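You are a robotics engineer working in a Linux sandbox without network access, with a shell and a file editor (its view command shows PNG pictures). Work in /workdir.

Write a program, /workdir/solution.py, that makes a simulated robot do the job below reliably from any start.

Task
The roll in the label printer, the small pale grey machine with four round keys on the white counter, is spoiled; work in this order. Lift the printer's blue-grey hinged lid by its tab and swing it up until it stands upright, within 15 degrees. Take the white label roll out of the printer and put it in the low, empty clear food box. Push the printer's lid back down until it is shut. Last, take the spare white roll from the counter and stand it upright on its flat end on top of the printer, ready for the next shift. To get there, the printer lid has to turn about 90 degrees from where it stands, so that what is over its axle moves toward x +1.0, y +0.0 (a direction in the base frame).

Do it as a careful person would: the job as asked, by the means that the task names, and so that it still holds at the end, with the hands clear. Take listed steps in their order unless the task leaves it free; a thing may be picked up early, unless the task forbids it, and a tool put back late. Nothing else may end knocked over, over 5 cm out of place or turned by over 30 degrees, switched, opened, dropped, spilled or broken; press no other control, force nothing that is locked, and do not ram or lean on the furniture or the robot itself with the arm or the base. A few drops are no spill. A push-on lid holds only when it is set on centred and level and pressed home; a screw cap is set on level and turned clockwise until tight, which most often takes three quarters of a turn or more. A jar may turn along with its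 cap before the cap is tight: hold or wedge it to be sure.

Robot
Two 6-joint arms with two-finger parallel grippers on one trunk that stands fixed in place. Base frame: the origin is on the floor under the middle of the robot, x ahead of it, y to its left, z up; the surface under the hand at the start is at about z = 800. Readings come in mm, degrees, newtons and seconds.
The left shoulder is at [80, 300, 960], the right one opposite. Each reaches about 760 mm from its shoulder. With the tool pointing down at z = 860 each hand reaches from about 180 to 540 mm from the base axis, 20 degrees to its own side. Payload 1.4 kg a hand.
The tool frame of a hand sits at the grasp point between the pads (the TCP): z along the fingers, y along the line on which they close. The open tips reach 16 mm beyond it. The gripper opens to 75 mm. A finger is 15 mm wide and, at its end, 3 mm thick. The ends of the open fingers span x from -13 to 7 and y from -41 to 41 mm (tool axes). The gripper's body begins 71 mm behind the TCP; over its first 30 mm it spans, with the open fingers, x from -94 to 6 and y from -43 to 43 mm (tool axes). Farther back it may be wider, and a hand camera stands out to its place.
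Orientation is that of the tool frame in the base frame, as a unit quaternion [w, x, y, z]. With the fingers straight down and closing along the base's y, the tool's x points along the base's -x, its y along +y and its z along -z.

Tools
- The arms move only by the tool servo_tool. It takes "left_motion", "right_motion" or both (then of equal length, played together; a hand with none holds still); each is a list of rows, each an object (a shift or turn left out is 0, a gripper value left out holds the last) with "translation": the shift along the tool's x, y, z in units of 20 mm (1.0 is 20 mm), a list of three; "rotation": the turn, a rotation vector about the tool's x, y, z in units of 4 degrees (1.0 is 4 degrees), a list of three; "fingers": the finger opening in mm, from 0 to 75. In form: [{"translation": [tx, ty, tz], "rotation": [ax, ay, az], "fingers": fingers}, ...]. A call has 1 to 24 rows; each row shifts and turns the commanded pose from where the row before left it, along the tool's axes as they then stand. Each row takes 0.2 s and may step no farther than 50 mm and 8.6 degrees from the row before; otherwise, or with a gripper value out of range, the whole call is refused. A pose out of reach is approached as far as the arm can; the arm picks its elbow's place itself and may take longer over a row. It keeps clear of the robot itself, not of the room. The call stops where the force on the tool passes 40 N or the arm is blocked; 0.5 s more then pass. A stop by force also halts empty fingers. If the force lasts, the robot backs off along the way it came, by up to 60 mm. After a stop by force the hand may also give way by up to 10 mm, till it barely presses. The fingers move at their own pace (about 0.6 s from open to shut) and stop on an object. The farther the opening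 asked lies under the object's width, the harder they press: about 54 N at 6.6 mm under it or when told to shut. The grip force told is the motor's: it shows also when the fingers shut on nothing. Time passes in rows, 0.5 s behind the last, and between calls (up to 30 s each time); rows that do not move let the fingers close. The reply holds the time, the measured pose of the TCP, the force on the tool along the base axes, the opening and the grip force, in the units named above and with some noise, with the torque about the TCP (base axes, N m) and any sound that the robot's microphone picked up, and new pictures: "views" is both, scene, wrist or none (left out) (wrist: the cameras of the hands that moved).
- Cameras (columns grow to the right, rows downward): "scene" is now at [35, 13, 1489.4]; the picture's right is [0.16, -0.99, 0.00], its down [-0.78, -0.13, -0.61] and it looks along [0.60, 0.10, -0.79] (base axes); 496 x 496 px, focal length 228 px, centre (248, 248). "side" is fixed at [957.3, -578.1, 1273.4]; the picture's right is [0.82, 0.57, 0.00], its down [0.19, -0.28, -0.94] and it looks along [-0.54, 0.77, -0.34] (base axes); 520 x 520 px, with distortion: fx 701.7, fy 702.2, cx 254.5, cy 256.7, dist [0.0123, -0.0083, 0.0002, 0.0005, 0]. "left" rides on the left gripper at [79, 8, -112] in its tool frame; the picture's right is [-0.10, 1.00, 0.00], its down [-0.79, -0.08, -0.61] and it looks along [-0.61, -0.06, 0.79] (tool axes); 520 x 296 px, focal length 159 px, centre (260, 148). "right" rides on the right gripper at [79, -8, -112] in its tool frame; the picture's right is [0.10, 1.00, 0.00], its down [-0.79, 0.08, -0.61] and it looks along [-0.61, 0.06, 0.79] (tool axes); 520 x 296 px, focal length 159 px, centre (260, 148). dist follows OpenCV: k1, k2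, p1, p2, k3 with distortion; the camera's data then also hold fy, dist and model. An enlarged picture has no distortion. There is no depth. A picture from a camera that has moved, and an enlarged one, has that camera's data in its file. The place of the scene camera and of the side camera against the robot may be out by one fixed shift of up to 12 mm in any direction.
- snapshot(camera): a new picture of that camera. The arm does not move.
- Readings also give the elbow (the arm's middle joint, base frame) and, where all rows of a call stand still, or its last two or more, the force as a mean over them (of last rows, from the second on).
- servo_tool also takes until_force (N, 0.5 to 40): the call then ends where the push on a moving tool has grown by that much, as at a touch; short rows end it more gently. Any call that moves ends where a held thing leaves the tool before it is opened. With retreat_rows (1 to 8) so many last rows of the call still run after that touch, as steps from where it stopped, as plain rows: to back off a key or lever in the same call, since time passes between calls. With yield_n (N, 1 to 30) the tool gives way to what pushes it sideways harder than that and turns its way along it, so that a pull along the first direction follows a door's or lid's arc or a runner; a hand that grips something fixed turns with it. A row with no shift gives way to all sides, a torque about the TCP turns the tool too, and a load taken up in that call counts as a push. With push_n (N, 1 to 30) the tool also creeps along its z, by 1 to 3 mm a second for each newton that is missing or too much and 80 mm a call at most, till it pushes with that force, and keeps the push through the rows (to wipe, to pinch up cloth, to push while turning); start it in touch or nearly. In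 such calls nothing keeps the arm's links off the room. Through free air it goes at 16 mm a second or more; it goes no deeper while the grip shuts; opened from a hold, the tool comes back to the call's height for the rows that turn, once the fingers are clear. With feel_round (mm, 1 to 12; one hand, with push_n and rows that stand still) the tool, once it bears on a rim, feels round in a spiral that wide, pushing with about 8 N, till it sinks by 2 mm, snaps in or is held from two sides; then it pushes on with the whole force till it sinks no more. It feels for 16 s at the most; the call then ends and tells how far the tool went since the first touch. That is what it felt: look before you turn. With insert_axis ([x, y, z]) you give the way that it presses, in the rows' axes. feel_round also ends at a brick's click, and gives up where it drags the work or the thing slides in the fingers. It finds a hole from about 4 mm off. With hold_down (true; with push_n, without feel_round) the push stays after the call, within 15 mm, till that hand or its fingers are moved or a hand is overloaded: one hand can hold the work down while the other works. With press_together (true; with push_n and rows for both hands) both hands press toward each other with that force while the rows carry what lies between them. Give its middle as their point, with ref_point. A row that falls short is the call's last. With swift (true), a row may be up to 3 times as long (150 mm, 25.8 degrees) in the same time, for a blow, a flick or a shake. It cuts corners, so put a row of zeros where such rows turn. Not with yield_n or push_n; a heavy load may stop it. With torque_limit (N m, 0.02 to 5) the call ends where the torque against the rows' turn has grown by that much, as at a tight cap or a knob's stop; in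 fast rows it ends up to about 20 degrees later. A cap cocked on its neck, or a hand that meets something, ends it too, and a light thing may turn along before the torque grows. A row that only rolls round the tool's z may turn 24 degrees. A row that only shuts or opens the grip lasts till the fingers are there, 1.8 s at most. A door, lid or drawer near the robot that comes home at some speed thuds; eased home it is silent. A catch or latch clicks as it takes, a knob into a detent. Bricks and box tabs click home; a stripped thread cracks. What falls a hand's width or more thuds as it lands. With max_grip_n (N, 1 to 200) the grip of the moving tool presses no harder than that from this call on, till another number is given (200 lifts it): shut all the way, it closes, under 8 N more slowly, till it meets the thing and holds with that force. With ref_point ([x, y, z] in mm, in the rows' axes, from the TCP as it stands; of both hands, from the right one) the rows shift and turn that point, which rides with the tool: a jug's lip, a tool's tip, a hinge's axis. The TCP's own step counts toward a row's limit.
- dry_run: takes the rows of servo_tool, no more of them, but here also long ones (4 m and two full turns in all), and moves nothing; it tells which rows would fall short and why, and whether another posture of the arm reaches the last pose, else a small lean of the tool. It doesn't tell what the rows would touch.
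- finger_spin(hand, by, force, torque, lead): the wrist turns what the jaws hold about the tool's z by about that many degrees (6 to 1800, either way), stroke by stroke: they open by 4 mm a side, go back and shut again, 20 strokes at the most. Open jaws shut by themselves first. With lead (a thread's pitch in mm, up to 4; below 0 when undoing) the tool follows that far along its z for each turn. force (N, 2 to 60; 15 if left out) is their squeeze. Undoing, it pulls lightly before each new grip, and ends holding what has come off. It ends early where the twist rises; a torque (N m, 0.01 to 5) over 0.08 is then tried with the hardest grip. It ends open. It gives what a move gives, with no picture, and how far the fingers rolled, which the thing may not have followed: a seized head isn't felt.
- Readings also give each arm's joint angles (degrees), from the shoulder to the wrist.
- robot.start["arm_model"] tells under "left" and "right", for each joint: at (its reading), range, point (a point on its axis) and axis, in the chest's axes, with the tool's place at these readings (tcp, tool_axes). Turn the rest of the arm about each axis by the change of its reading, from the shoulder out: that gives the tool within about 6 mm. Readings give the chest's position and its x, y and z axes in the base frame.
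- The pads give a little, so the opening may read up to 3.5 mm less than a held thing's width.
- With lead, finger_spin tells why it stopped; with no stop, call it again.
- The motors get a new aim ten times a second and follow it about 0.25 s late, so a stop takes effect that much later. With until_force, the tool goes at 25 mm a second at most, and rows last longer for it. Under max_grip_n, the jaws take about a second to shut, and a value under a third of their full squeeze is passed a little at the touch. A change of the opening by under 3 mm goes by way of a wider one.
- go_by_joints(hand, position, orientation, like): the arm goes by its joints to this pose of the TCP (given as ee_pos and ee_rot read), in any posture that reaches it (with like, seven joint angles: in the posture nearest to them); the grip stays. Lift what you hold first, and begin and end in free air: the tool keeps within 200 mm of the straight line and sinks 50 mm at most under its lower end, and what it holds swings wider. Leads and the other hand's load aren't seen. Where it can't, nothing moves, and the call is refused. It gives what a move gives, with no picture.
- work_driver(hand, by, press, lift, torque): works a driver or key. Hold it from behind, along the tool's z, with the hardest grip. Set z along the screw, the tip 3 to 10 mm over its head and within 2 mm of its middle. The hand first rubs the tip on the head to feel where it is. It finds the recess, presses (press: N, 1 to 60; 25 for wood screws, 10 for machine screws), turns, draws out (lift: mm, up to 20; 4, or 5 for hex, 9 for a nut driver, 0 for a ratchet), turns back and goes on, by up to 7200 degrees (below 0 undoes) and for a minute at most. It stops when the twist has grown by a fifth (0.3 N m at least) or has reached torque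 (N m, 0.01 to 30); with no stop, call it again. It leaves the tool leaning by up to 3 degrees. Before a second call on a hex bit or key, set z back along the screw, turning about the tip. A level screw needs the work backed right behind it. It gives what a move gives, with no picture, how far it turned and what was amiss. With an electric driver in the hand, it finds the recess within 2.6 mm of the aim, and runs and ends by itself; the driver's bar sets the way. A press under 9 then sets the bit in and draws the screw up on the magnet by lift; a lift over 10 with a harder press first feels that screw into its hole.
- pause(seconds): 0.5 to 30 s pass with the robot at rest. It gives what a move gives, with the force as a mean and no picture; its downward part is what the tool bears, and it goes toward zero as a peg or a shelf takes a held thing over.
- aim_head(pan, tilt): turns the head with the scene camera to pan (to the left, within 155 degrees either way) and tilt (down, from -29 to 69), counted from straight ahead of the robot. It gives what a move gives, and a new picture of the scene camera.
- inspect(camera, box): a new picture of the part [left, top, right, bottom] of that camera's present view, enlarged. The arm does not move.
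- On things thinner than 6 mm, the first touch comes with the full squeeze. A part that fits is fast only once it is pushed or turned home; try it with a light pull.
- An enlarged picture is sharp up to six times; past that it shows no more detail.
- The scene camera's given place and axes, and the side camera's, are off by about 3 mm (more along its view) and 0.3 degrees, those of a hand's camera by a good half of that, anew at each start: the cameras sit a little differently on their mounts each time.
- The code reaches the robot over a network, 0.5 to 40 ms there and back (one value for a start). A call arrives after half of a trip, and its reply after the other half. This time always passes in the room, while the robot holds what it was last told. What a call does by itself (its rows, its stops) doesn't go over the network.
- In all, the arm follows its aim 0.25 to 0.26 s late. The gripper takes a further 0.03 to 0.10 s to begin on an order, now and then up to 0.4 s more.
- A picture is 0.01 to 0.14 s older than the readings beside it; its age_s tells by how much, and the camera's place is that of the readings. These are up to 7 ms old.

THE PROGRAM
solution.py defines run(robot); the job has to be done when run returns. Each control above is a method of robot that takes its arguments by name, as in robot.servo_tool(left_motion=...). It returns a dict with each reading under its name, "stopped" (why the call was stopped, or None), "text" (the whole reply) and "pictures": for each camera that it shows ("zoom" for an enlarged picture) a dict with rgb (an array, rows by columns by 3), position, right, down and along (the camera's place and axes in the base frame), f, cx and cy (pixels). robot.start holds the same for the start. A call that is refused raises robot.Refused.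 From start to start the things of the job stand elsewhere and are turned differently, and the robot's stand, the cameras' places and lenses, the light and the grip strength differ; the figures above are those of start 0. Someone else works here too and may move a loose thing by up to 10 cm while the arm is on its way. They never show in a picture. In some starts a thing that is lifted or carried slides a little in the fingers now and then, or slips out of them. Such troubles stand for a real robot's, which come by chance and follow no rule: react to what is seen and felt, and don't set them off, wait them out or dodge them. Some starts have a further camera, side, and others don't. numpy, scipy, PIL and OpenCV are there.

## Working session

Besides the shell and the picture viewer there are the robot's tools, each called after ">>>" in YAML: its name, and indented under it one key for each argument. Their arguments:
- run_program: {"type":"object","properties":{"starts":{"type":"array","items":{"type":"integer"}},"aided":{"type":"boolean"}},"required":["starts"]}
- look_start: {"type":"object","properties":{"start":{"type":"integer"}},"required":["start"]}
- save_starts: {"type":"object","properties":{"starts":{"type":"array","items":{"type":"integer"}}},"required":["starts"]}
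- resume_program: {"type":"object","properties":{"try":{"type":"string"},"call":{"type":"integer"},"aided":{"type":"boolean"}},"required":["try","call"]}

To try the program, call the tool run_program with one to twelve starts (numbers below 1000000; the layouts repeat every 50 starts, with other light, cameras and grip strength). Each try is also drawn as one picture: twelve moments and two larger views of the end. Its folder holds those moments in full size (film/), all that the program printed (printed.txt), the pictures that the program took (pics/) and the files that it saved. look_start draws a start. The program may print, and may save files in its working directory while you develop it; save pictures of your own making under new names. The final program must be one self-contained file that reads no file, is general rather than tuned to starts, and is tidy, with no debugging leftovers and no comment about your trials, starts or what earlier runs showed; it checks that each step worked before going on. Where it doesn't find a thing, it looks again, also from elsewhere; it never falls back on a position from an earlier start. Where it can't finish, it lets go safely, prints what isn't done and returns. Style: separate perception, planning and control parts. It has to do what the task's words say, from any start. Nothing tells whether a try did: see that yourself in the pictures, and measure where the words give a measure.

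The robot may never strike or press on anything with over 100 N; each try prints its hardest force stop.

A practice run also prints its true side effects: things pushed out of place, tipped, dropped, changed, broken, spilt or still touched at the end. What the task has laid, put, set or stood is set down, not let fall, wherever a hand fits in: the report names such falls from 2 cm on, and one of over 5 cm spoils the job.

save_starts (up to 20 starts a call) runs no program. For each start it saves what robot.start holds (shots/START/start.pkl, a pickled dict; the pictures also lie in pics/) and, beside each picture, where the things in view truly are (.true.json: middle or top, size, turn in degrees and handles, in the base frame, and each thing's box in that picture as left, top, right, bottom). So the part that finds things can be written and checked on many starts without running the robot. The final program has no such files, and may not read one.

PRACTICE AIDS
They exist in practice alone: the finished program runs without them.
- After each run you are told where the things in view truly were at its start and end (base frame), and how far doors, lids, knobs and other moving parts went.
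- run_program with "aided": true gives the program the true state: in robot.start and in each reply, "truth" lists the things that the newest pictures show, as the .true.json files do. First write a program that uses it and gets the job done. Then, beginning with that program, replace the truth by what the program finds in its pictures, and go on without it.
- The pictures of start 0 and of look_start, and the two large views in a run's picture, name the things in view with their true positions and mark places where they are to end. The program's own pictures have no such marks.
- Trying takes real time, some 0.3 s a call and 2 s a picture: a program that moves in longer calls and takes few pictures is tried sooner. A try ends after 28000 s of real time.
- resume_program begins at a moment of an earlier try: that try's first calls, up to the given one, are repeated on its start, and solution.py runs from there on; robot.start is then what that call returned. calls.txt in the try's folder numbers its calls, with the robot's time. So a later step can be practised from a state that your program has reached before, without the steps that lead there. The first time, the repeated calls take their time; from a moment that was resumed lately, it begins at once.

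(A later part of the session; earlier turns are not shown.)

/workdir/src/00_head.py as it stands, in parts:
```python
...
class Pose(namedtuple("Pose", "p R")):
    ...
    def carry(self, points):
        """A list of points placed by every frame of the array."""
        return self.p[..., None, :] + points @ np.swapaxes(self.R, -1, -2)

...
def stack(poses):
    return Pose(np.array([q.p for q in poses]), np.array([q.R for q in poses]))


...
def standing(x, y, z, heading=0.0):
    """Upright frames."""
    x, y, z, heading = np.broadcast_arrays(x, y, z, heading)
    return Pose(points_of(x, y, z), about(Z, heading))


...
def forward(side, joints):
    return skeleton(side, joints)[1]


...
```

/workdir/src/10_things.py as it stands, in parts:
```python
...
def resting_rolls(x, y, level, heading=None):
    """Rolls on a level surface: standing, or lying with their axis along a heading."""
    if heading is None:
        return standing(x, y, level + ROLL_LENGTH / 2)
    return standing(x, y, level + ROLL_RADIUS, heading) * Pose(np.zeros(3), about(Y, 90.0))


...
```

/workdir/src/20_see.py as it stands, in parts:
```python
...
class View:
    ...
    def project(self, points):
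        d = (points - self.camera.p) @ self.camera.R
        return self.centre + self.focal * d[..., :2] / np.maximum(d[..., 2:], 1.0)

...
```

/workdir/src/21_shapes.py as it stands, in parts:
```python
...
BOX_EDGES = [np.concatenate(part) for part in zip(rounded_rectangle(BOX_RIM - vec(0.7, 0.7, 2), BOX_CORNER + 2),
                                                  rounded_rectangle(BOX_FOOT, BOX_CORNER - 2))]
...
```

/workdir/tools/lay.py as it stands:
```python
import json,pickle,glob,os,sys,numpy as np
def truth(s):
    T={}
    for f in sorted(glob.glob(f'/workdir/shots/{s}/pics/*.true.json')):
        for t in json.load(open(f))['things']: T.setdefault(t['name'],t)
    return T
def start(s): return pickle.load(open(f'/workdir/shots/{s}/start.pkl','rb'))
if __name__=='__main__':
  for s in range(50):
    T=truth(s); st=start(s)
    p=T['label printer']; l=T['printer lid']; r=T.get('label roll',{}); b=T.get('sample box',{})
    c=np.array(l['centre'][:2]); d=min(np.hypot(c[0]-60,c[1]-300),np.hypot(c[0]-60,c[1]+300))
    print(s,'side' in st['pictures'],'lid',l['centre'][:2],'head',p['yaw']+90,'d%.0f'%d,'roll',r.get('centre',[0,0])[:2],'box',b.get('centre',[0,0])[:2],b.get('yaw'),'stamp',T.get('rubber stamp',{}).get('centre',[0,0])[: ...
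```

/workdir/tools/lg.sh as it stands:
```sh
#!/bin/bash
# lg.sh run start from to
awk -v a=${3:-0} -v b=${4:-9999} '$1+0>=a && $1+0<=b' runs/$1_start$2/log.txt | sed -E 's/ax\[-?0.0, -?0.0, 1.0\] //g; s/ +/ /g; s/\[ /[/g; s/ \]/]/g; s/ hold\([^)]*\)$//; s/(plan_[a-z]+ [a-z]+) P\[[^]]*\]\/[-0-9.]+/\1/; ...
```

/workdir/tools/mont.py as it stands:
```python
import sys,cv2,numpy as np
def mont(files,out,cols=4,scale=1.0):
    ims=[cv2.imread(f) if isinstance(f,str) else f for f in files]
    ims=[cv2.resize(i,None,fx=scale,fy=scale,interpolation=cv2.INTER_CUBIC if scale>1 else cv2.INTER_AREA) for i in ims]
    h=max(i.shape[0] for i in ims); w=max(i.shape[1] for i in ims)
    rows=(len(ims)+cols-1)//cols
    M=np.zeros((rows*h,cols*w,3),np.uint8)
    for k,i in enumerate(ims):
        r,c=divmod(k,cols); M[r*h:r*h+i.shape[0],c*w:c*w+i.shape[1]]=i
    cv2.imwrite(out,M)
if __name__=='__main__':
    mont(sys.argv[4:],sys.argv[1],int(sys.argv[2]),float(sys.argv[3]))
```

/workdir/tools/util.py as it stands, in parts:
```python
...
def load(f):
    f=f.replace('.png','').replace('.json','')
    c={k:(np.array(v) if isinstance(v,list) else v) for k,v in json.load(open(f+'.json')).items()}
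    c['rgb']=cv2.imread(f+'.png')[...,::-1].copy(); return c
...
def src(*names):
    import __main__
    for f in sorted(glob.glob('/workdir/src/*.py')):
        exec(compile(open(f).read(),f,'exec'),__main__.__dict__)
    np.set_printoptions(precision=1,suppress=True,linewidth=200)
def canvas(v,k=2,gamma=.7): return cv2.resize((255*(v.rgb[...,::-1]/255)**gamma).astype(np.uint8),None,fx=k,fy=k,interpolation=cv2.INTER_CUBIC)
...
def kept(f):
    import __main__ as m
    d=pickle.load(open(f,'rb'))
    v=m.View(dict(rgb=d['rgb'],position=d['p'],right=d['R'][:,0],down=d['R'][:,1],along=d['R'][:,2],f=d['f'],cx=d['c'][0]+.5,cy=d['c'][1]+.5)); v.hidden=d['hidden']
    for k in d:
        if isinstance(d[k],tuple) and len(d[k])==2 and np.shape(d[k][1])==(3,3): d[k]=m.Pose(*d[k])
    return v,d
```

View /workdir/start0/pics/000_side.png

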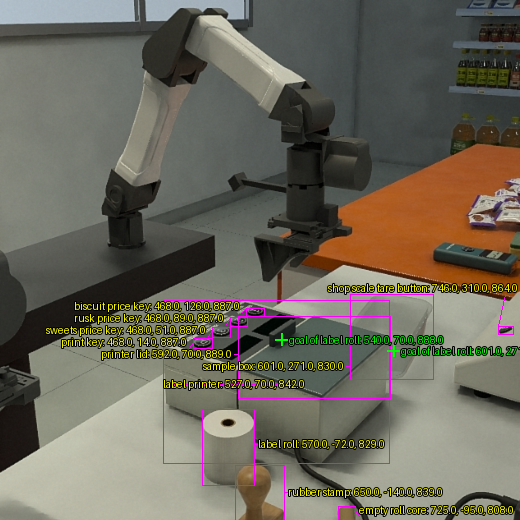

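```bash
cd /workdir; tools/lg.sh 014 7 | grep -n "find_box\|put_in_box" | head; tools/lg.sh 014 3 | grep  "find_box 110"; ls runs/014_start7/*.pkl | tr '\n' ' '; cat > /tmp/v1.py <<'E'
exec(open('/workdir/tools/util.py').read()); src()
ims=[]
for f in ['014_start3/v084','014_start3/v115','014_start7/v079','014_start3/v096']:
    p='/workdir/runs/'+f+'.pkl'
    if not os.path.exists(p): print('no',p); continue
    v,d=kept(p); im=canvas(v,1.5)
    pts=d['box'].carry(BOX_EDGES[0])
    for q in v.project(pts): cv2.circle(im,(int(q[0]*1.5),int(q[1]*1.5)),1,(0,0,255),-1)
    im=cv2.copyMakeBorder(im,0,max(0,450-im.shape[0]),0,max(0,780-im.shape[1]),0)[:450,:780]
    ims.append(im)
while len(ims)<4: ims.append(0*ims[0])
cv2.imwrite('/workdir/view/a.png',np.vstack([np.hstack(ims[:2]),np.hstack(ims[2:])]))
E
python3 /tmp/v1.py
```

```text
11: 7 find_box 
12: 8 find_box 160 -> m([456.7 243.3 803.] h137 0.89) m([456.7 244.3 801.6] h137 0.86) m([468. 235.1 801.6] h138 0.56) 
60: 62 put_in_box right False
66: 66 find_box 110 -> m([369.7 293. 800.] h90 0.66) m([454.1 247.3 803.9] h137 0.52) m([515.7 207. 797.9] h93 0.47) 
68: 66 TROUBLE in put_in_box the right arm has no room or reach for its next move
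81: 79 find_box 
82: 80 find_box 110 -> m([453.8 242. 805.8] h138 0.92) m([455.7 242.7 803.2] h138 0.90) m([457.1 248.2 799.2] h137 0.76) 
106: 95 find_box 
107: 96 find_box 110 -> m([455.4 242.6 803.5] h138 0.93) m([455.2 243.4 804.2] h137 0.90) m([342.8 141.9 800.3] h90 0.70) 
126:104 find_box 
 84 find_box 110 -> m([582. 223.4 800.9] h75 0.41) m([549.6 310.4 798.2] h90 0.36) m([639.3 313.3 798.4] h90 0.35) 
 96 find_box 110 -> m([555.9 233.2 800.1] h74 0.96) m([554.8 230.5 802.6] h76 0.82) m([560.3 249. 799.] h75 0.63) 
115 find_box 110 -> m([544. 237.5 801.1] h89 0.47) m([584.2 228.2 798.7] h75 0.46) m([638.1 289.3 798.4] h89 0.41) 
127 find_box 110 -> m([555.9 233.2 800.] h74 0.95) m([554.9 230.9 801.6] h75 0.87) m([560.8 248. 798.1] h75 0.61) 
146 find_box 110 -> m([555.4 237.3 798.8] h74 0.63) m([541.7 237.8 802.1] h89 0.54) m([549.1 215.5 798.8] h75 0.49) 
158 find_box 110 -> m([555.2 233. 800.7] h74 0.95) m([550.7 233. 804.] h69 0.72) m([551.1 218.4 800.6] h75 0.65) 
runs/014_start7/friction.pkl runs/014_start7/v006.pkl runs/014_start7/v007.pkl runs/014_start7/v008.pkl runs/014_start7/v009.pkl runs/014_start7/v010.pkl runs/014_start7/v014.pkl runs/014_start7/v017.pkl runs/014_start7/v020.pkl runs/014_start7/v025.pkl runs/014_start7/v028.pkl runs/014_start7/v031.pkl runs/014_start7/v033.pkl runs/014_start7/v036.pkl runs/014_start7/v050.pkl runs/014_start7/v053.pkl runs/014_start7/v066.pkl runs/014_start7/v079.pkl runs/014_start7/v080.pkl runs/014_start7/v081.pkl runs/014_start7/v082.pkl runs/014_start7/v083.pkl runs/014_start7/v086.pkl runs/014_start7/v089.pkl runs/014_start7/v092.pkl runs/014_start7/v095.pkl runs/014_start7/v096.pkl runs/014_start7/v097.pkl runs/014_start7/v098.pkl runs/014_start7/v099.pkl runs/014_start7/v102.pkl runs/014_start7/v104.pkl runs/014_start7/v105.pkl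 runs/014_start7/v106.pkl runs/014_start7/v107.pkl runs/014_start7/v108.pkl runs/014_start7/v111.pkl runs/014_start7/v114.pkl runs/014_start7/v117.pkl runs/014_start7/v120.pkl runs/014_start7/v123.pkl runs/014_start7/v124.pkl runs/014_start7/v125.pkl runs/014_start7/v126.pkl runs/014_start7/v127.pkl runs/014_start7/v130.pkl runs/014_start7/v133.pkl runs/014_start7/v146.pkl runs/014_start7/v147.pkl runs/014_start7/v148.pkl runs/014_start7/v149.pkl runs/014_start7/v150.pkl runs/014_start7/v154.pkl runs/014_start7/v157.pkl runs/014_start7/v160.pkl runs/014_start7/v163.pkl runs/014_start7/v165.pkl runs/014_start7/v166.pkl runs/014_start7/v167.pkl runs/014_start7/v168.pkl runs/014_start7/v169.pkl 
```

```bash
cd /workdir; sed -i 's/014_start7\/v079/014_start7\/v066/' /tmp/v1.py; python3 /tmp/v1.py
```

```text
(no output)
```

View /workdir/view/a.png

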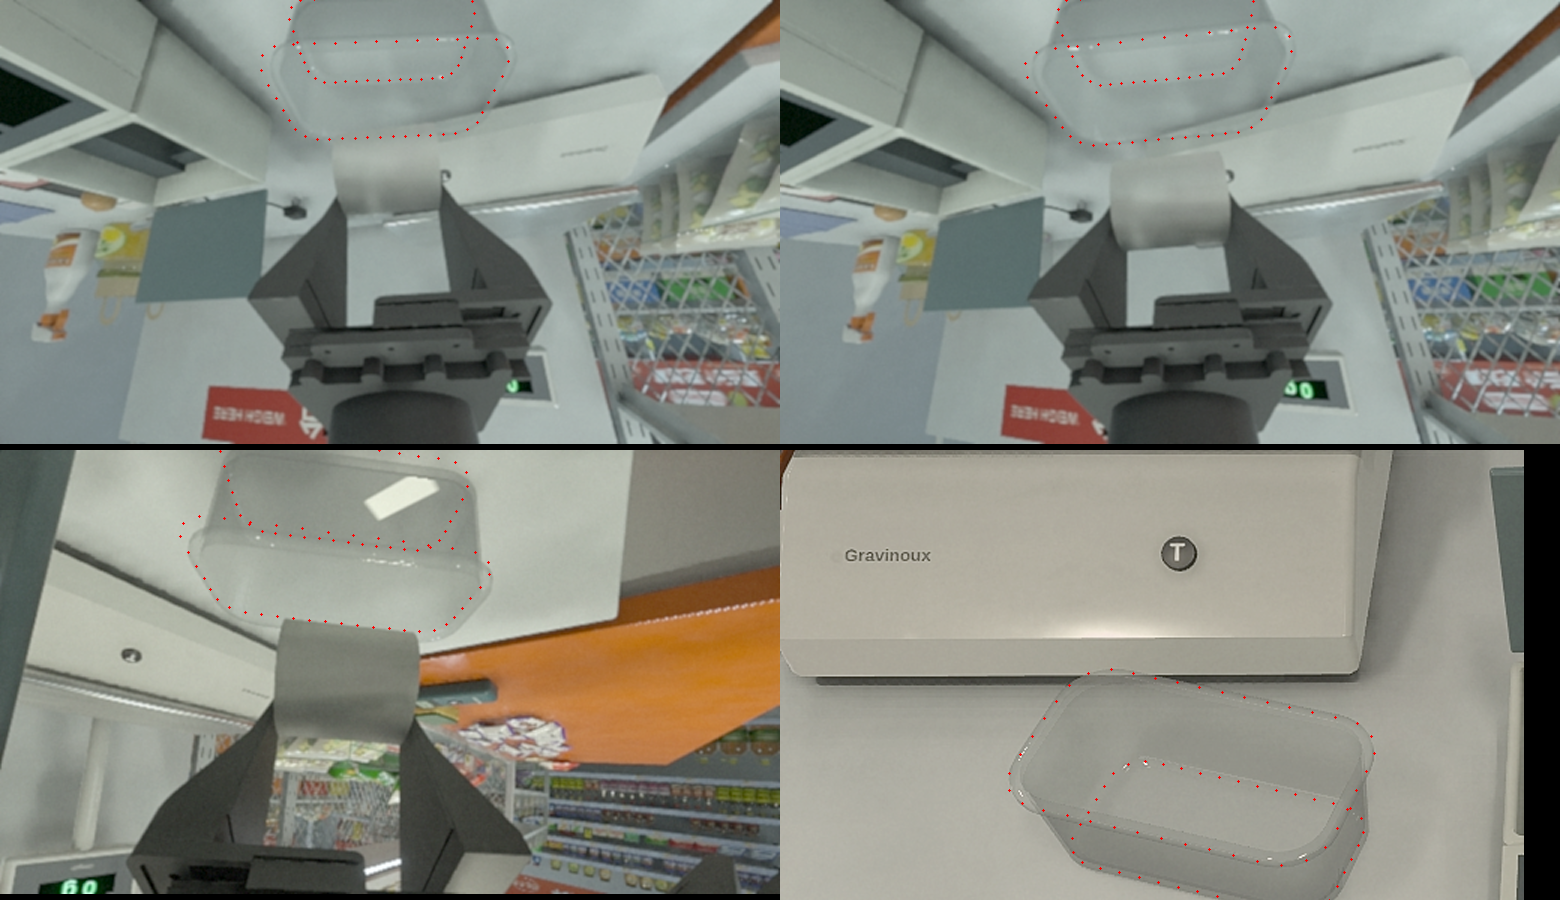

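```bash
cd /workdir; W=260 tools/lg.sh 014 7 60 135 | grep -v "fit_panel\|\. enter\|plan_" | cut -c1-230 | head -70
```

```text
 61 . grip r at [469.1 29.4 867.5] miss [-1.5 1.5 4.7] trim [-2.8 1.3 -10.] F [-1. -0. 4.] w 58.0
 62 TRUE label roll [([464, 26, 896], -136, 92)]
 62 put_in_box right False
 63 TRUE label roll [([463, 182, 1002], 40, 88)]
 64 TRUE label roll [([428, 221, 921], 46, 89)]
 66 fit_roll P[5.1 0. 25.3]/-90.0 -> m([7.6 -0.3 31.1] ax[-0.02, 1.0, 0.0] h-169 0.85) 
 66 fit_held_roll P[418. 212.8 951.2]/-131.9 P[5.1 0. 25.3]/-90.0 -> m([7.6 -0.3 31.1] ax[-0.02, 1.0, 0.0] h-169 0.85) 
 66 find_box 110 -> m([369.7 293. 800.] h90 0.66) m([454.1 247.3 803.9] h137 0.52) m([515.7 207. 797.9] h93 0.47) 
 66 TROUBLE in put_in_box the right arm has no room or reach for its next move
 66 stand_back 
 66 put_aside right
 67 TRUE label roll [([588, -26, 1062], 24, 95)]
 68 TRUE label roll [([528, -365, 977], -12, 95)]
 69 TRUE label roll [([426, -446, 890], -36, 91)]
 69 set_down right
 74 TRUE label roll [([431, -449, 828], -36, 91)]
 78 find_printer 
 79 lid_angle P[441.6 -70.3 885.]/73.3 -> 88.00 1.60 
 79 find_box 
 80 find_box 110 -> m([453.8 242. 805.8] h138 0.92) m([455.7 242.7 803.2] h138 0.90) m([457.1 248.2 799.2] h137 0.76) 
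 80 find_roll old
 81 find_rolls 70 804.00 False -> m([433. 290.1 832.8] h0 0.34) m([413.4 265.5 832.6] h0 0.27) m([508.8 221.6 832.6] h0 0.21) 
 81 find_rolls 70 804.00 True -> m([409.1 258.5 830.2] ax[-0.74, 0.67, 0.0] h79 0.42) m([431.7 283.4 831.] ax[-0.76, 0.65, 0.0] h-169 0.41) m([443.9 299.5 831.8] ax[-0.77, 0.63, 0.0] h-165 0.35) 
 82 fit_roll P[473.4 35.5 839.]/73.3 -> m([470.8 33.3 835.6] ax[-0.96, 0.28, -0.01] h74 0.09) 
 83 find_rolls 100 888.00 False -> m([383.1 -74.7 916.6] h-0 0.28) m([383.8 26.7 918.1] h0 0.26) m([350.4 -20. 916.4] h0 0.25) 
 83 find_rolls 100 888.00 True -> m([401.8 26.6 914.3] ax[0.29, 0.96, 0.0] h64 0.67) m([455. -96.1 912.8] ax[0.31, 0.95, 0.0] h115 0.63) m([376.9 -72.7 912.8] ax[0.29, 0.96, 0.0] h148 0.60) 
 83 carry_roll old
 83 choose_grip old
 83 take left old
 83 close_in left old
 86 find_rolls 110 887.34 True -> m([412.2 142.7 915.5] ax[-0.16, 0.99, -0.0] h-36 0.77) m([403.7 43.8 909.] ax[0.25, 0.97, 0.0] h-8 0.60) m([428.7 38. 914.5] ax[0.34, 0.94, 0.0] h110 0.51) 
 89 find_rolls 110 887.34 True -> m([503.6 156.5 917.7] ax[-0.12, 0.99, 0.0] h135 0.87) m([392. 139.3 912.6] ax[-0.12, 0.99, 0.0] h65 0.71) m([476.5 37.6 918.4] ax[0.13, 0.99, 0.0] h-7 0.68) 
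 92 find_rolls 110 887.34 True -> m([518.8 36.1 919.5] ax[1.0, 0.05, -0.0] h-136 0.63) m([534.2 36.5 920.4] ax[1.0, 0.04, -0.0] h-89 0.63) m([428.1 83.6 916.5] ax[1.0, 0.04, -0.0] h147 0.54) 
 92 TROUBLE in close_in the left arm has no room or reach for its next move
 92 stand_back 
 94 find_printer 
 95 lid_angle P[441.5 -70.2 885.1]/73.3 -> 88.00 1.61 
 95 find_box 
 96 find_box 110 -> m([455.4 242.6 803.5] h138 0.93) m([455.2 243.4 804.2] h137 0.90) m([342.8 141.9 800.3] h90 0.70) 
 96 find_roll old
 97 find_rolls 70 804.00 False -> m([433. 290. 832.5] h0 0.36) m([413.2 264.5 833.5] h0 0.27) m([508.8 221.4 832.7] h0 0.21) 
 97 find_rolls 70 804.00 True -> m([409.2 258.6 830.3] ax[-0.73, 0.68, 0.0] h-163 0.44) m([427.7 279.8 831.3] ax[-0.73, 0.68, -0.0] h16 0.38) m([444.3 299.9 831.3] ax[-0.77, 0.63, 0.0] h87 0.37) 
 98 fit_roll P[473.4 35.6 839.]/73.3 -> m([471.3 33.2 834.7] ax[-0.96, 0.28, -0.01] h74 0.09) 
 99 find_rolls 100 888.00 False -> m([383.1 -74.8 916.8] h-0 0.28) m([383.7 26.7 918.1] h0 0.25) m([350.2 -20.1 916.8] h0 0.24) 
 99 find_rolls 100 888.00 True -> m([402. 26.5 914.2] ax[0.29, 0.96, 0.0] h105 0.67) m([455. -96.1 912.8] ax[0.31, 0.95, 0.0] h105 0.62) m([376.9 -72.7 912.8] ax[0.28, 0.96, 0.0] h149 0.59) 
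 99 carry_roll old
 99 choose_grip old
 99 take left old
 99 close_in left old
102 find_rolls 110 887.16 True -> m([401.5 140.8 914.3] ax[-0.16, 0.99, 0.0] h9 0.74) m([395.3 43.6 916.6] ax[0.3, 0.95, 0.0] h154 0.50) m([364.6 63.9 914.1] ax[0.34, 0.94, 0.0] h29 0.49) 
102 TROUBLE in close_in the old roll is not where it was
102 stand_back 
103 find_printer 
104 lid_angle P[441.6 -70.3 885.]/73.3 -> 88.00 1.60 
104 find_box 
105 find_box 110 -> m([454.8 242.5 803.9] h138 0.94) m([455.9 244. 800.5] h138 0.90) m([459.3 243. 798.7] h139 0.89) 
105 find_roll old
106 find_rolls 70 804.00 False -> m([433.2 290.3 832.3] h0 0.36) m([411.1 266.5 832.8] h-0 0.28) m([508.5 221.9 832.9] h0 0.21) 
106 find_rolls 70 804.00 True -> m([427.2 281. 831.9] ax[-0.72, 0.7, 0.0] h121 0.43) m([409. 258.3 830.2] ax[-0.74, 0.67, 0.0] h-167 0.42) m([444.2 299.8 831.4] ax[-0.77, 0.63, 0.0] h166 0.35) 
107 fit_roll P[473.4 35.5 839.]/73.3 -> m([471.8 33.1 834.1] ax[-0.96, 0.28, -0.01] h74 0.09) 
108 find_rolls 100 888.00 False -> m([383.1 -74.7 916.4] h0 0.28) m([384.1 26.7 917.8] h0 0.26) m([350.4 -19.9 916.3] h0 0.24) 
108 find_rolls 100 888.00 True -> m([401.8 26.5 914.3] ax[0.29, 0.96, 0.0] h121 0.67) m([454.6 -96. 913.] ax[0.31, 0.95, 0.0] h92 0.62) m([376.9 -72.7 912.9] ax[0.29, 0.96, -0.0] h164 0.59) 
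108 carry_roll old
108 choose_grip old
108 take left old
108 close_in left old
111 find_rolls 110 887.34 True -> m([415.2 143.7 913.9] ax[-0.18, 0.98, -0.0] h-79 0.84) m([404.5 42.7 909.1] ax[0.28, 0.96, 0.0] h155 0.60) m([431.7 36.4 913.] ax[0.32, 0.95, 0.0] h85 0.54) 
114 find_rolls 110 887.34 True -> m([508.2 155.7 916.4] ax[-0.11, 0.99, 0.0] h78 0.86) m([391.5 139.8 914.4] ax[-0.1, 1.0, -0.0] h-58 0.73) m([479.2 39. 918.] ax[0.13, 0.99, -0.0] h-61 0.69) 
117 find_rolls 110 887.34 True -> m([462.2 31.5 917.7] ax[1.0, 0.07, 0.0] h-63 0.68) m([472.9 32.2 916.] ax[1.0, 0.07, -0.0] h159 0.67) m([530.9 36. 917.4] ax[1.0, 0.06, -0.0] h-180 0.66) 
120 find_rolls 110 887.34 True -> m([411.6 -18. 915.4] ax[-0.97, 0.26, -0.0] h12 0.67) m([423.9 19.6 911.5] ax[-0.98, 0.19, 0.0] h176 0.53) m([449.3 84.4 911.2] ax[-0.95, 0.3, 0.0] h162 0.46) 
```

```bash
cd /workdir; tools/lg.sh 014 22 | grep -B12 -A12 TROUBLE | cut -c1-170; ls runs; for r in runs/*; do echo -n "$r:$(ls $r/v*.pkl 2>/dev/null | wc -l) "; done
```

```text
 33 plan_pick left -> plan(left strain 0.02 cost 0.26 [24.9 4.9 -1.7 -0.9 0.5 2.1 0.4]) hold([4.9 0. 24.9]) 
 33 plan_pick right -> plan(right strain 2.49 cost 15.98 [29. -3.8 0.2 0.9 0.6 -5.4 0.7]) hold([-3.8 0. 29.]) 
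 33 -> 0.02
 33 open_lid 
 33 lift_lid 
 33 plan_lift left -> plan(left strain 0.18 cost 0.22 [38.9 50.8 56.4 84.2]) 
 33 plan_lift right -> plan(right strain 0.16 cost 0.70 [47.4 62.3 73.1 67.]) 
 33 plan_cage right 82.25 90.00 -> plan(right strain 0.84 cost 3.54 [39.5 90. 82.2 -68.9 -6.3 65.3 86.9 -30.2 66.1 83.1 -25.6]) 
 37 fit_panel -> fit(P[499.2 95.4 885.2]/27.8 0.97) 
 42 fit_panel -> fit(P[498.6 94.9 883.9]/27.7 0.99) 
 42 plan_lift left -> plan(left strain 0.17 cost 0.20 [37.2 70. 55.9 84.6]) 
 42 plan_cage right 82.61 90.00 -> plan(right strain 1.06 cost 7.94 [33.4 91.3 63.3 -65.7 -9.4 56.6 93.4 -37.6 55. 78.3 -45.9]) 
 42 TROUBLE in lift_lid the right arm has no room or reach for its next move
 42 stand_back 
 43 find_printer 
 44 fit_panel -> fit(P[499.7 94. 885.]/27.7 1.00) 
 44 lid_angle P[499.7 94. 885.]/27.7 -> 0.50 2.00 
 44 lift_lid 
 44 plan_lift left -> plan(left strain 0.18 cost 0.21 [36.8 60.6 56. 84.5]) 
 44 plan_lift right -> plan(right strain 0.08 cost 0.70 [47.6 54.8 72.8 66.1]) 
 44 plan_cage right 82.50 90.00 -> plan(right strain 1.04 cost 7.55 [28.8 90.7 55. -79.6 -12. 76. 82.2 -62.2 69. 75.1 -63.4]) [3.4s]
 47 fit_panel -> fit(P[499.3 94.5 884.8]/27.6 0.99) 
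 47 plan_lift left -> plan(left strain 0.19 cost 0.20 [36.9 53.3 55.7 85.]) 
 47 pinch_tab left 12.00
 52 . enter l at [551.1 121.5 910.7] miss [0.2 0.2 0.6] trim [0.6 1.5 -7.1] F [0. -0. 2.] w 75.0
004_start4
005_start0
006_start9
007_start3
007_start9
008_start34
009_start48
010_start46
011_start63
011_start71
011_start82
012_start9
013_start3
013_start82
013_start9
014_start13
014_start17
014_start22
014_start3
014_start7
014_start82
runs/004_start4:0 runs/005_start0:0 runs/006_start9:0 runs/007_start3:0 runs/007_start9:0 runs/008_start34:0 runs/009_start48:1 runs/010_start46:4 runs/011_start63:0 runs/011_start71:0 runs/011_start82:0 runs/012_start9:9 runs/013_start3:20 runs/013_start82:20 runs/013_start9:19 runs/014_start13:28 runs/014_start17:38 runs/014_start22:30 runs/014_start3:46 runs/014_start7:60 runs/014_start82:31 
```

```bash
cd /workdir; cat > /tmp/v2.py <<'E'
exec(open('/workdir/tools/util.py').read()); src()
def show(f,shape,pose):
    v,d=kept('/workdir/runs/'+f+'.pkl'); k=1.0 if v.grey.shape[0]>400 else 1.0
    im=canvas(v,k)
    o=shape(stack([pose]),v.camera.p)
    for q,w in zip(v.project(o.points[0]),np.broadcast_to(o.weights,o.points.shape[:2])[0]):
        if w>0.2: cv2.circle(im,(int(q[0]*k),int(q[1]*k)),1,(0,0,255),-1)
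    return cv2.copyMakeBorder(im,0,max(0,500-im.shape[0]),0,max(0,520-im.shape[1]),0)[:500,:520]
ims=[show('014_start7/v096',box_outline,standing(342.8,141.9,800.3,90)),
 show('014_start7/v099',roll_outline,resting_rolls(402,26.5,887.2,73)),
 show('014_start7/v089',roll_outline,resting_rolls(503.6,156.5,890.7,97))]
cv2.imwrite('/workdir/view/a.png',np.hstack(ims))
E
python3 /tmp/v2.py
```

```text
(no output)
```

View /workdir/view/a.png

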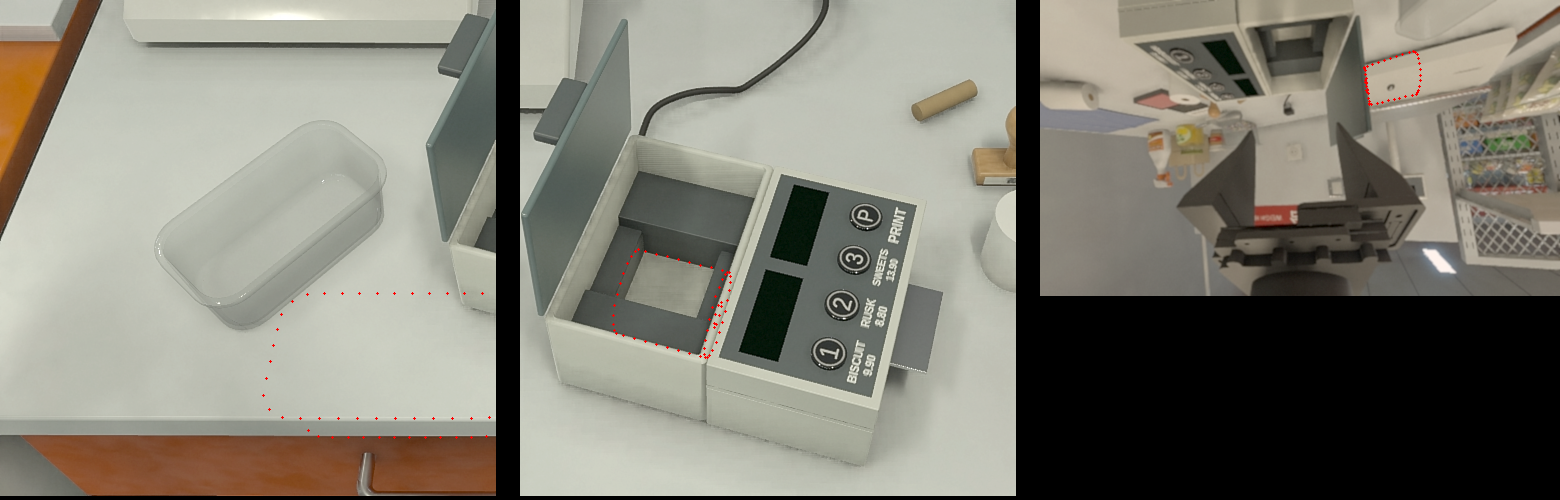

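```bash
cd /workdir; tools/lg.sh 014 13 | grep -v "fit_panel\|lid_angle\|plan_pick" | awk '/draw_printer_near/{p=1} /open_lid/{p=0} /put_printer_back/{p=1} p' | cut -c1-150; echo; tools/lg.sh 014 17 | grep -B8 -A6 '!!.*left the tool' | cut -c1-150; echo; for s in "014 82" "013 82"; do tools/lg.sh $s | grep -B3 -A2 "TRUE sample box" | tail -8 | cut -c1-150; done
```

```text
 34 draw_printer_near 
 34 bay_strain 
 34 -> 2.53
 34 plan_slide left -> plan(left strain 0.12 cost 0.90 [64.7 150.9 1.2 29. 1.1 -0.3 1.5 0.5 7.5 1.4]) 
 34 plan_slide right -> plan(right strain 0.73 cost 2.79 [70. 212.6 2.5 29. 1.8 11.3 6.6 0.6 -3.5 1.3]) 
 34 drag_printer P[538.6 85.1 885.]/-21.1
 34 plan_drag left P[538.6 85.1 885.]/-21.1 -> plan(left strain 0.01 cost 0.05 [47.5]) 
 34 plan_drag right P[538.6 85.1 885.]/-21.1 -> plan(right strain 3.44 cost 57.47 [58.]) 
 38 plan_drag left P[538.6 85.1 885.]/-21.1 -> plan(left strain 0.01 cost 0.05 [47.5]) 
 38 pinch_tab left 45.00
 44 . enter l at [649.2 34. 909.7] miss [0.9 0.8 0.5] trim [1.1 3. -5.] F [-13. 5. -1.] w 74.9
 45 . grip l at [649.5 34.2 909.4] miss [1.2 1. 0.2] trim [1.1 3. -5.] F [-4. 2. -0.] w 49.6
 46 TRUE printer lid [([653, 25, 889], 0.2, '')]
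 46 TRUE label printer [([593, 50, 842], -112, 0)]
 47 TRUE printer lid [([641, 32, 889], 0.1, '')]
 47 TRUE label printer [([581, 56, 842], -112, 0)]
 49 release_tab left
 51 stand_back 
 53 find_printer 
 54 bay_strain 
 54 -> 0.73
168 put_printer_back 
168 drag_printer P[595.4 54.5 885.]/-22.3
168 plan_drag left P[595.4 54.5 885.]/-22.3 -> plan(left strain 0.01 cost 0.05 [47.2]) 
168 plan_drag right P[595.4 54.5 885.]/-22.3 -> plan(right strain 3.42 cost 46.05 [58.]) 
171 plan_drag left P[595.4 54.5 885.]/-22.3 -> plan(left strain 0.01 cost 0.05 [47.2]) 
171 pinch_tab left 45.00
177 . enter l at [599.9 56.4 911.] miss [1.1 -0.9 1.3] trim [2.4 0.2 -3.2] F [-1. 0. 1.] w 74.6
178 . grip l at [600.3 57.1 911.] miss [1.5 -0.2 1.3] trim [2.4 0.2 -3.2] F [0. -0. 2.] w 49.6
179 TRUE printer lid [([648, 28, 889], -0, '')]
179 TRUE label printer [([588, 53, 842], -112, 0)]
180 TRUE printer lid [([656, 24, 889], -0, '')]
180 TRUE label printer [([596, 49, 842], -113, 0)]
182 release_tab left
184 stand_back 
184 plan_transit left P[240. 450. 1010.]/-140.0 74.90 -> plan(left strain 0.77 cost 1.02 [0.5 2.7 -21.1 35. 0.1 -0. 1.6]) [3.5s]
186 find_printer 
187 drag_printer P[595.4 54.5 885.]/-22.3
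187 plan_drag left P[595.4 54.5 885.]/-22.3 -> plan(left strain 0.01 cost 0.05 [47.2]) 
187 plan_drag right P[595.4 54.5 885.]/-22.3 -> plan(right strain 3.42 cost 50.69 [58.]) 
190 plan_drag left P[595.4 54.5 885.]/-22.3 -> plan(left strain 0.01 cost 0.05 [47.2]) 
190 pinch_tab left 45.00
198 . enter l at [614.8 49.4 907.7] miss [0.8 -0.6 -1.9] trim [1.8 0.8 -5.1] F [-4. 1. 0.] w 74.9
199 . grip l at [615.9 49.6 908.9] miss [1.8 -0.4 -0.7] trim [1.8 0.8 -5.1] F [-4. 0. 0.] w 49.6
201 TRUE printer lid [([658, 23, 889], -0, '')]
201 TRUE label printer [([598, 48, 842], -113, 0)]
203 release_tab left
205 stand_back 
205 plan_transit left P[240. 450. 1010.]/-140.0 74.90 -> plan(left strain 0.77 cost 1.02 [0.5 -2. -20.5 35. -0.2 1.2 -0.5]) [3.7s]
207 find_printer 
208 TROUBLE in put_printer_back several tries have failed
208 END robot time 446.9 real 955 cpu 71

166 plan_pick right -> plan(right strain 0.00 cost 0.02 [51.2 6.2 -1. -6.9 0.1 0.3 -1.6 -61.8 -1. -3.6 0.1]) hold([1.8 0. 3.9]) 
166 take right spare
166 close_in right spare
166 plan_pick right -> plan(right strain 0.00 cost 0.02 [51.2 6.2 -1. -6.9 0.1 0.3 -1.6 -61.8 -1. -3.6 0.1]) hold([1.8 0. 3.9]) 
169 find_rolls 110 800.37 False -> m([470.3 -338.4 830.8] h0 0.81) m([465.5 -392.4 831.4] h-0 0.35) m([503.1 -233.9 827.9] h0 0.22) 
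174 . enter r at [468.7 -338.1 832.4] miss [0.3 0.3 -0.8] trim [-1.7 -0.5 -3.6] F [-0. 1. 2.] w 74.7
175 . grip r at [468.3 -338. 832.1] miss [-0.1 0.4 -1.1] trim [-1.7 -0.5 -3.6] F [-2. 0. 1.] w 53.5
176 TRUE label roll [([474, -327, 829], 135, 0)]
176 !! stopped in row 11 (right hand): the held thing left the tool; the commanded pose is now the measured one []
176 TROUBLE in take the right arm was stopped: stopped in row 11 (right hand): the held thing left the tool; the commanded pose is now the measured on
176 stand_back 
178 find_printer 
179 fit_panel -> fit(P[543.7 -42.1 885.]/-3.3 1.00) 
179 lid_angle P[543.7 -42.1 885.]/-3.3 -> 0.00 2.13 
179 find_roll spare

 0 TRUE printer lid [([574, 122, 889], -0, '')]
 0 TRUE label printer [([555, 60, 842], -17, 0)]
 0 TRUE sample box [([484, 358, 830], 154, 0)]
 0 TRUE label roll [([570, -158, 829], 175, 0)]
 0 TRUE rubber stamp [([650, -140, 839], -90, 0)]
 0 TRUE printer lid [([574, 122, 889], -0, '')]
 0 TRUE label printer [([555, 60, 842], -17, 0)]
 0 TRUE sample box [([484, 358, 830], 154, 0)]
 0 TRUE label roll [([570, -158, 829], 175, 0)]
 0 TRUE rubber stamp [([650, -140, 839], -90, 0)]
```

```bash
cd /workdir; cat > /tmp/f1.py <<'E'
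exec(open('/workdir/tools/util.py').read()); src()
FR=pickle.load(open('/workdir/runs/014_start13/friction.pkl','rb'))
for n,side,cmd,rd,r,h,o,F in FR:
    if 45<=n<=49 or 178<=n<=183 or 199<=n<=203:
        print(n,side,'cmd',forward(side,cmd[-1]).p,'read',forward(side,rd).p,r,o,F,'dq',cmd[-1]-rd)
E
python3 /tmp/f1.py; grep -h "TRUE label printer" runs/014_start13/log.txt; cat runs/014_start13/calls.txt | sed -n '178,183p' | cut -c1-200; ls runs/014_start13 | head -20
```

```text
45 left cmd [646.1  27.6 909.7] read [646.2  25.6 914.8] None 0.0 [-3.8, 1.6, -0.5] dq [-0.2  0.6 -0.5  0.6 -0.4 -0.2]
46 left cmd [589.1  59.1 908.7] read [608.1  44.5 915. ] None 0.0 [11.8, -6.7, -2.6] dq [-0.4 -1.9  1.2  6.1  0.4  0.4]
47 left cmd [578.   66.2 907.8] read [596.5  50.8 914.7] None 0.0 [11.9, -6.6, -3.7] dq [-0.5 -1.9  1.4  5.7  0.4  0.3]
48 left cmd [578.   66.2 906.9] read [596.5  50.8 914.6] None 0.0 [9.8, -6.2, -3.0] dq [-0.5 -1.9  1.5  5.6  0.4  0.3]
49 left cmd [596.5  50.8 914.6] read [597.   49.8 914.5] None 0.0 [-3.6, 1.3, -1.4] dq [-0.  -0.1 -0.1  0.5  0.2  0. ]
178 left cmd [598.7  48.5 910.6] read [597.8  48.2 915.2] None 0.0 [0.4, -0.4, 2.3] dq [-0.1  0.6 -0.1 -0.2 -0.2  0.1]
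179 left cmd [647.4  24.5 911.2] read [607.6  42.7 913.9] None 0.0 [-19.8, 9.7, 5.8] dq [ -0.1   3.1  -0.1 -12.9  -0.2  -0.3]
180 left cmd [655.   14.3 910.9] read [615.5  37.4 913.8] None 0.0 [-13.6, 9.2, 8.6] dq [  0.4   3.1   0.1 -13.5   0.2   0. ]
181 left cmd [655.   14.3 910.8] read [615.5  37.4 913.8] None 0.0 [-13.6, 8.5, 7.8] dq [  0.4   3.1   0.2 -13.6   0.2   0. ]
182 left cmd [615.5  37.4 913.8] read [614.   38.3 915. ] None 0.0 [-8.0, 4.2, -0.9] dq [ 0.   0.4 -0.3 -0.3  0.1 -0. ]
183 left cmd [615.5  37.4 913.8] read [614.   39.  915.4] None 75.0 [-0.5, -0.8, 0.4] dq [ 0.1  0.2  0.1 -0.7  0.1  0. ]
199 left cmd [613.3  42.  908.9] read [613.3  40.8 913.4] None 0.0 [-3.6, 0.5, 0.0] dq [-0.2  0.5 -0.2  0.3 -0.5 -0.1]
200 left cmd [646.8  25.1 909.4] read [615.1  39.6 912. ] None 0.0 [-22.1, 10.4, 3.9] dq [ -0.    2.5   0.1 -10.6   0.1  -0.1]
201 left cmd [655.   14.4 911.2] read [616.7  37.  912.3] None 0.0 [-14.8, 10.0, 7.2] dq [  0.4   3.4  -1.  -12.4   0.5   0. ]
202 left cmd [655.   14.4 912.6] read [617.8  36.3 912.2] None 0.0 [-14.4, 7.6, 7.5] dq [  0.4   2.5   0.4 -12.9   0.4   0. ]
203 left cmd [617.8  36.3 912.2] read [616.   37.1 913.5] None 0.0 [-9.9, 5.8, -2.9] dq [ 0.  -0.2  0.9 -1.2  0.1  0.1]
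  0        TRUE label printer [([630, 32, 842], -112, 0)]
 46          TRUE label printer [([593, 50, 842], -112, 0)]
 47          TRUE label printer [([581, 56, 842], -112, 0)]
179          TRUE label printer [([588, 53, 842], -112, 0)]
180          TRUE label printer [([596, 49, 842], -113, 0)]
201          TRUE label printer [([598, 48, 842], -113, 0)]
178 377.9 s servo_tool
179 381.4 s servo_tool
180 383.0 s servo_tool
181 383.9 s servo_tool
182 386.9 s servo_tool
183 389.2 s servo_tool
calls.txt
film
film.png
friction.pkl
log.txt
pics
printed.txt
solution.py
v006.pkl
v007.pkl
v008.pkl
v009.pkl
v010.pkl
v013.pkl
v016.pkl
v019.pkl
v025.pkl
v028.pkl
v031.pkl
v034.pkl
```

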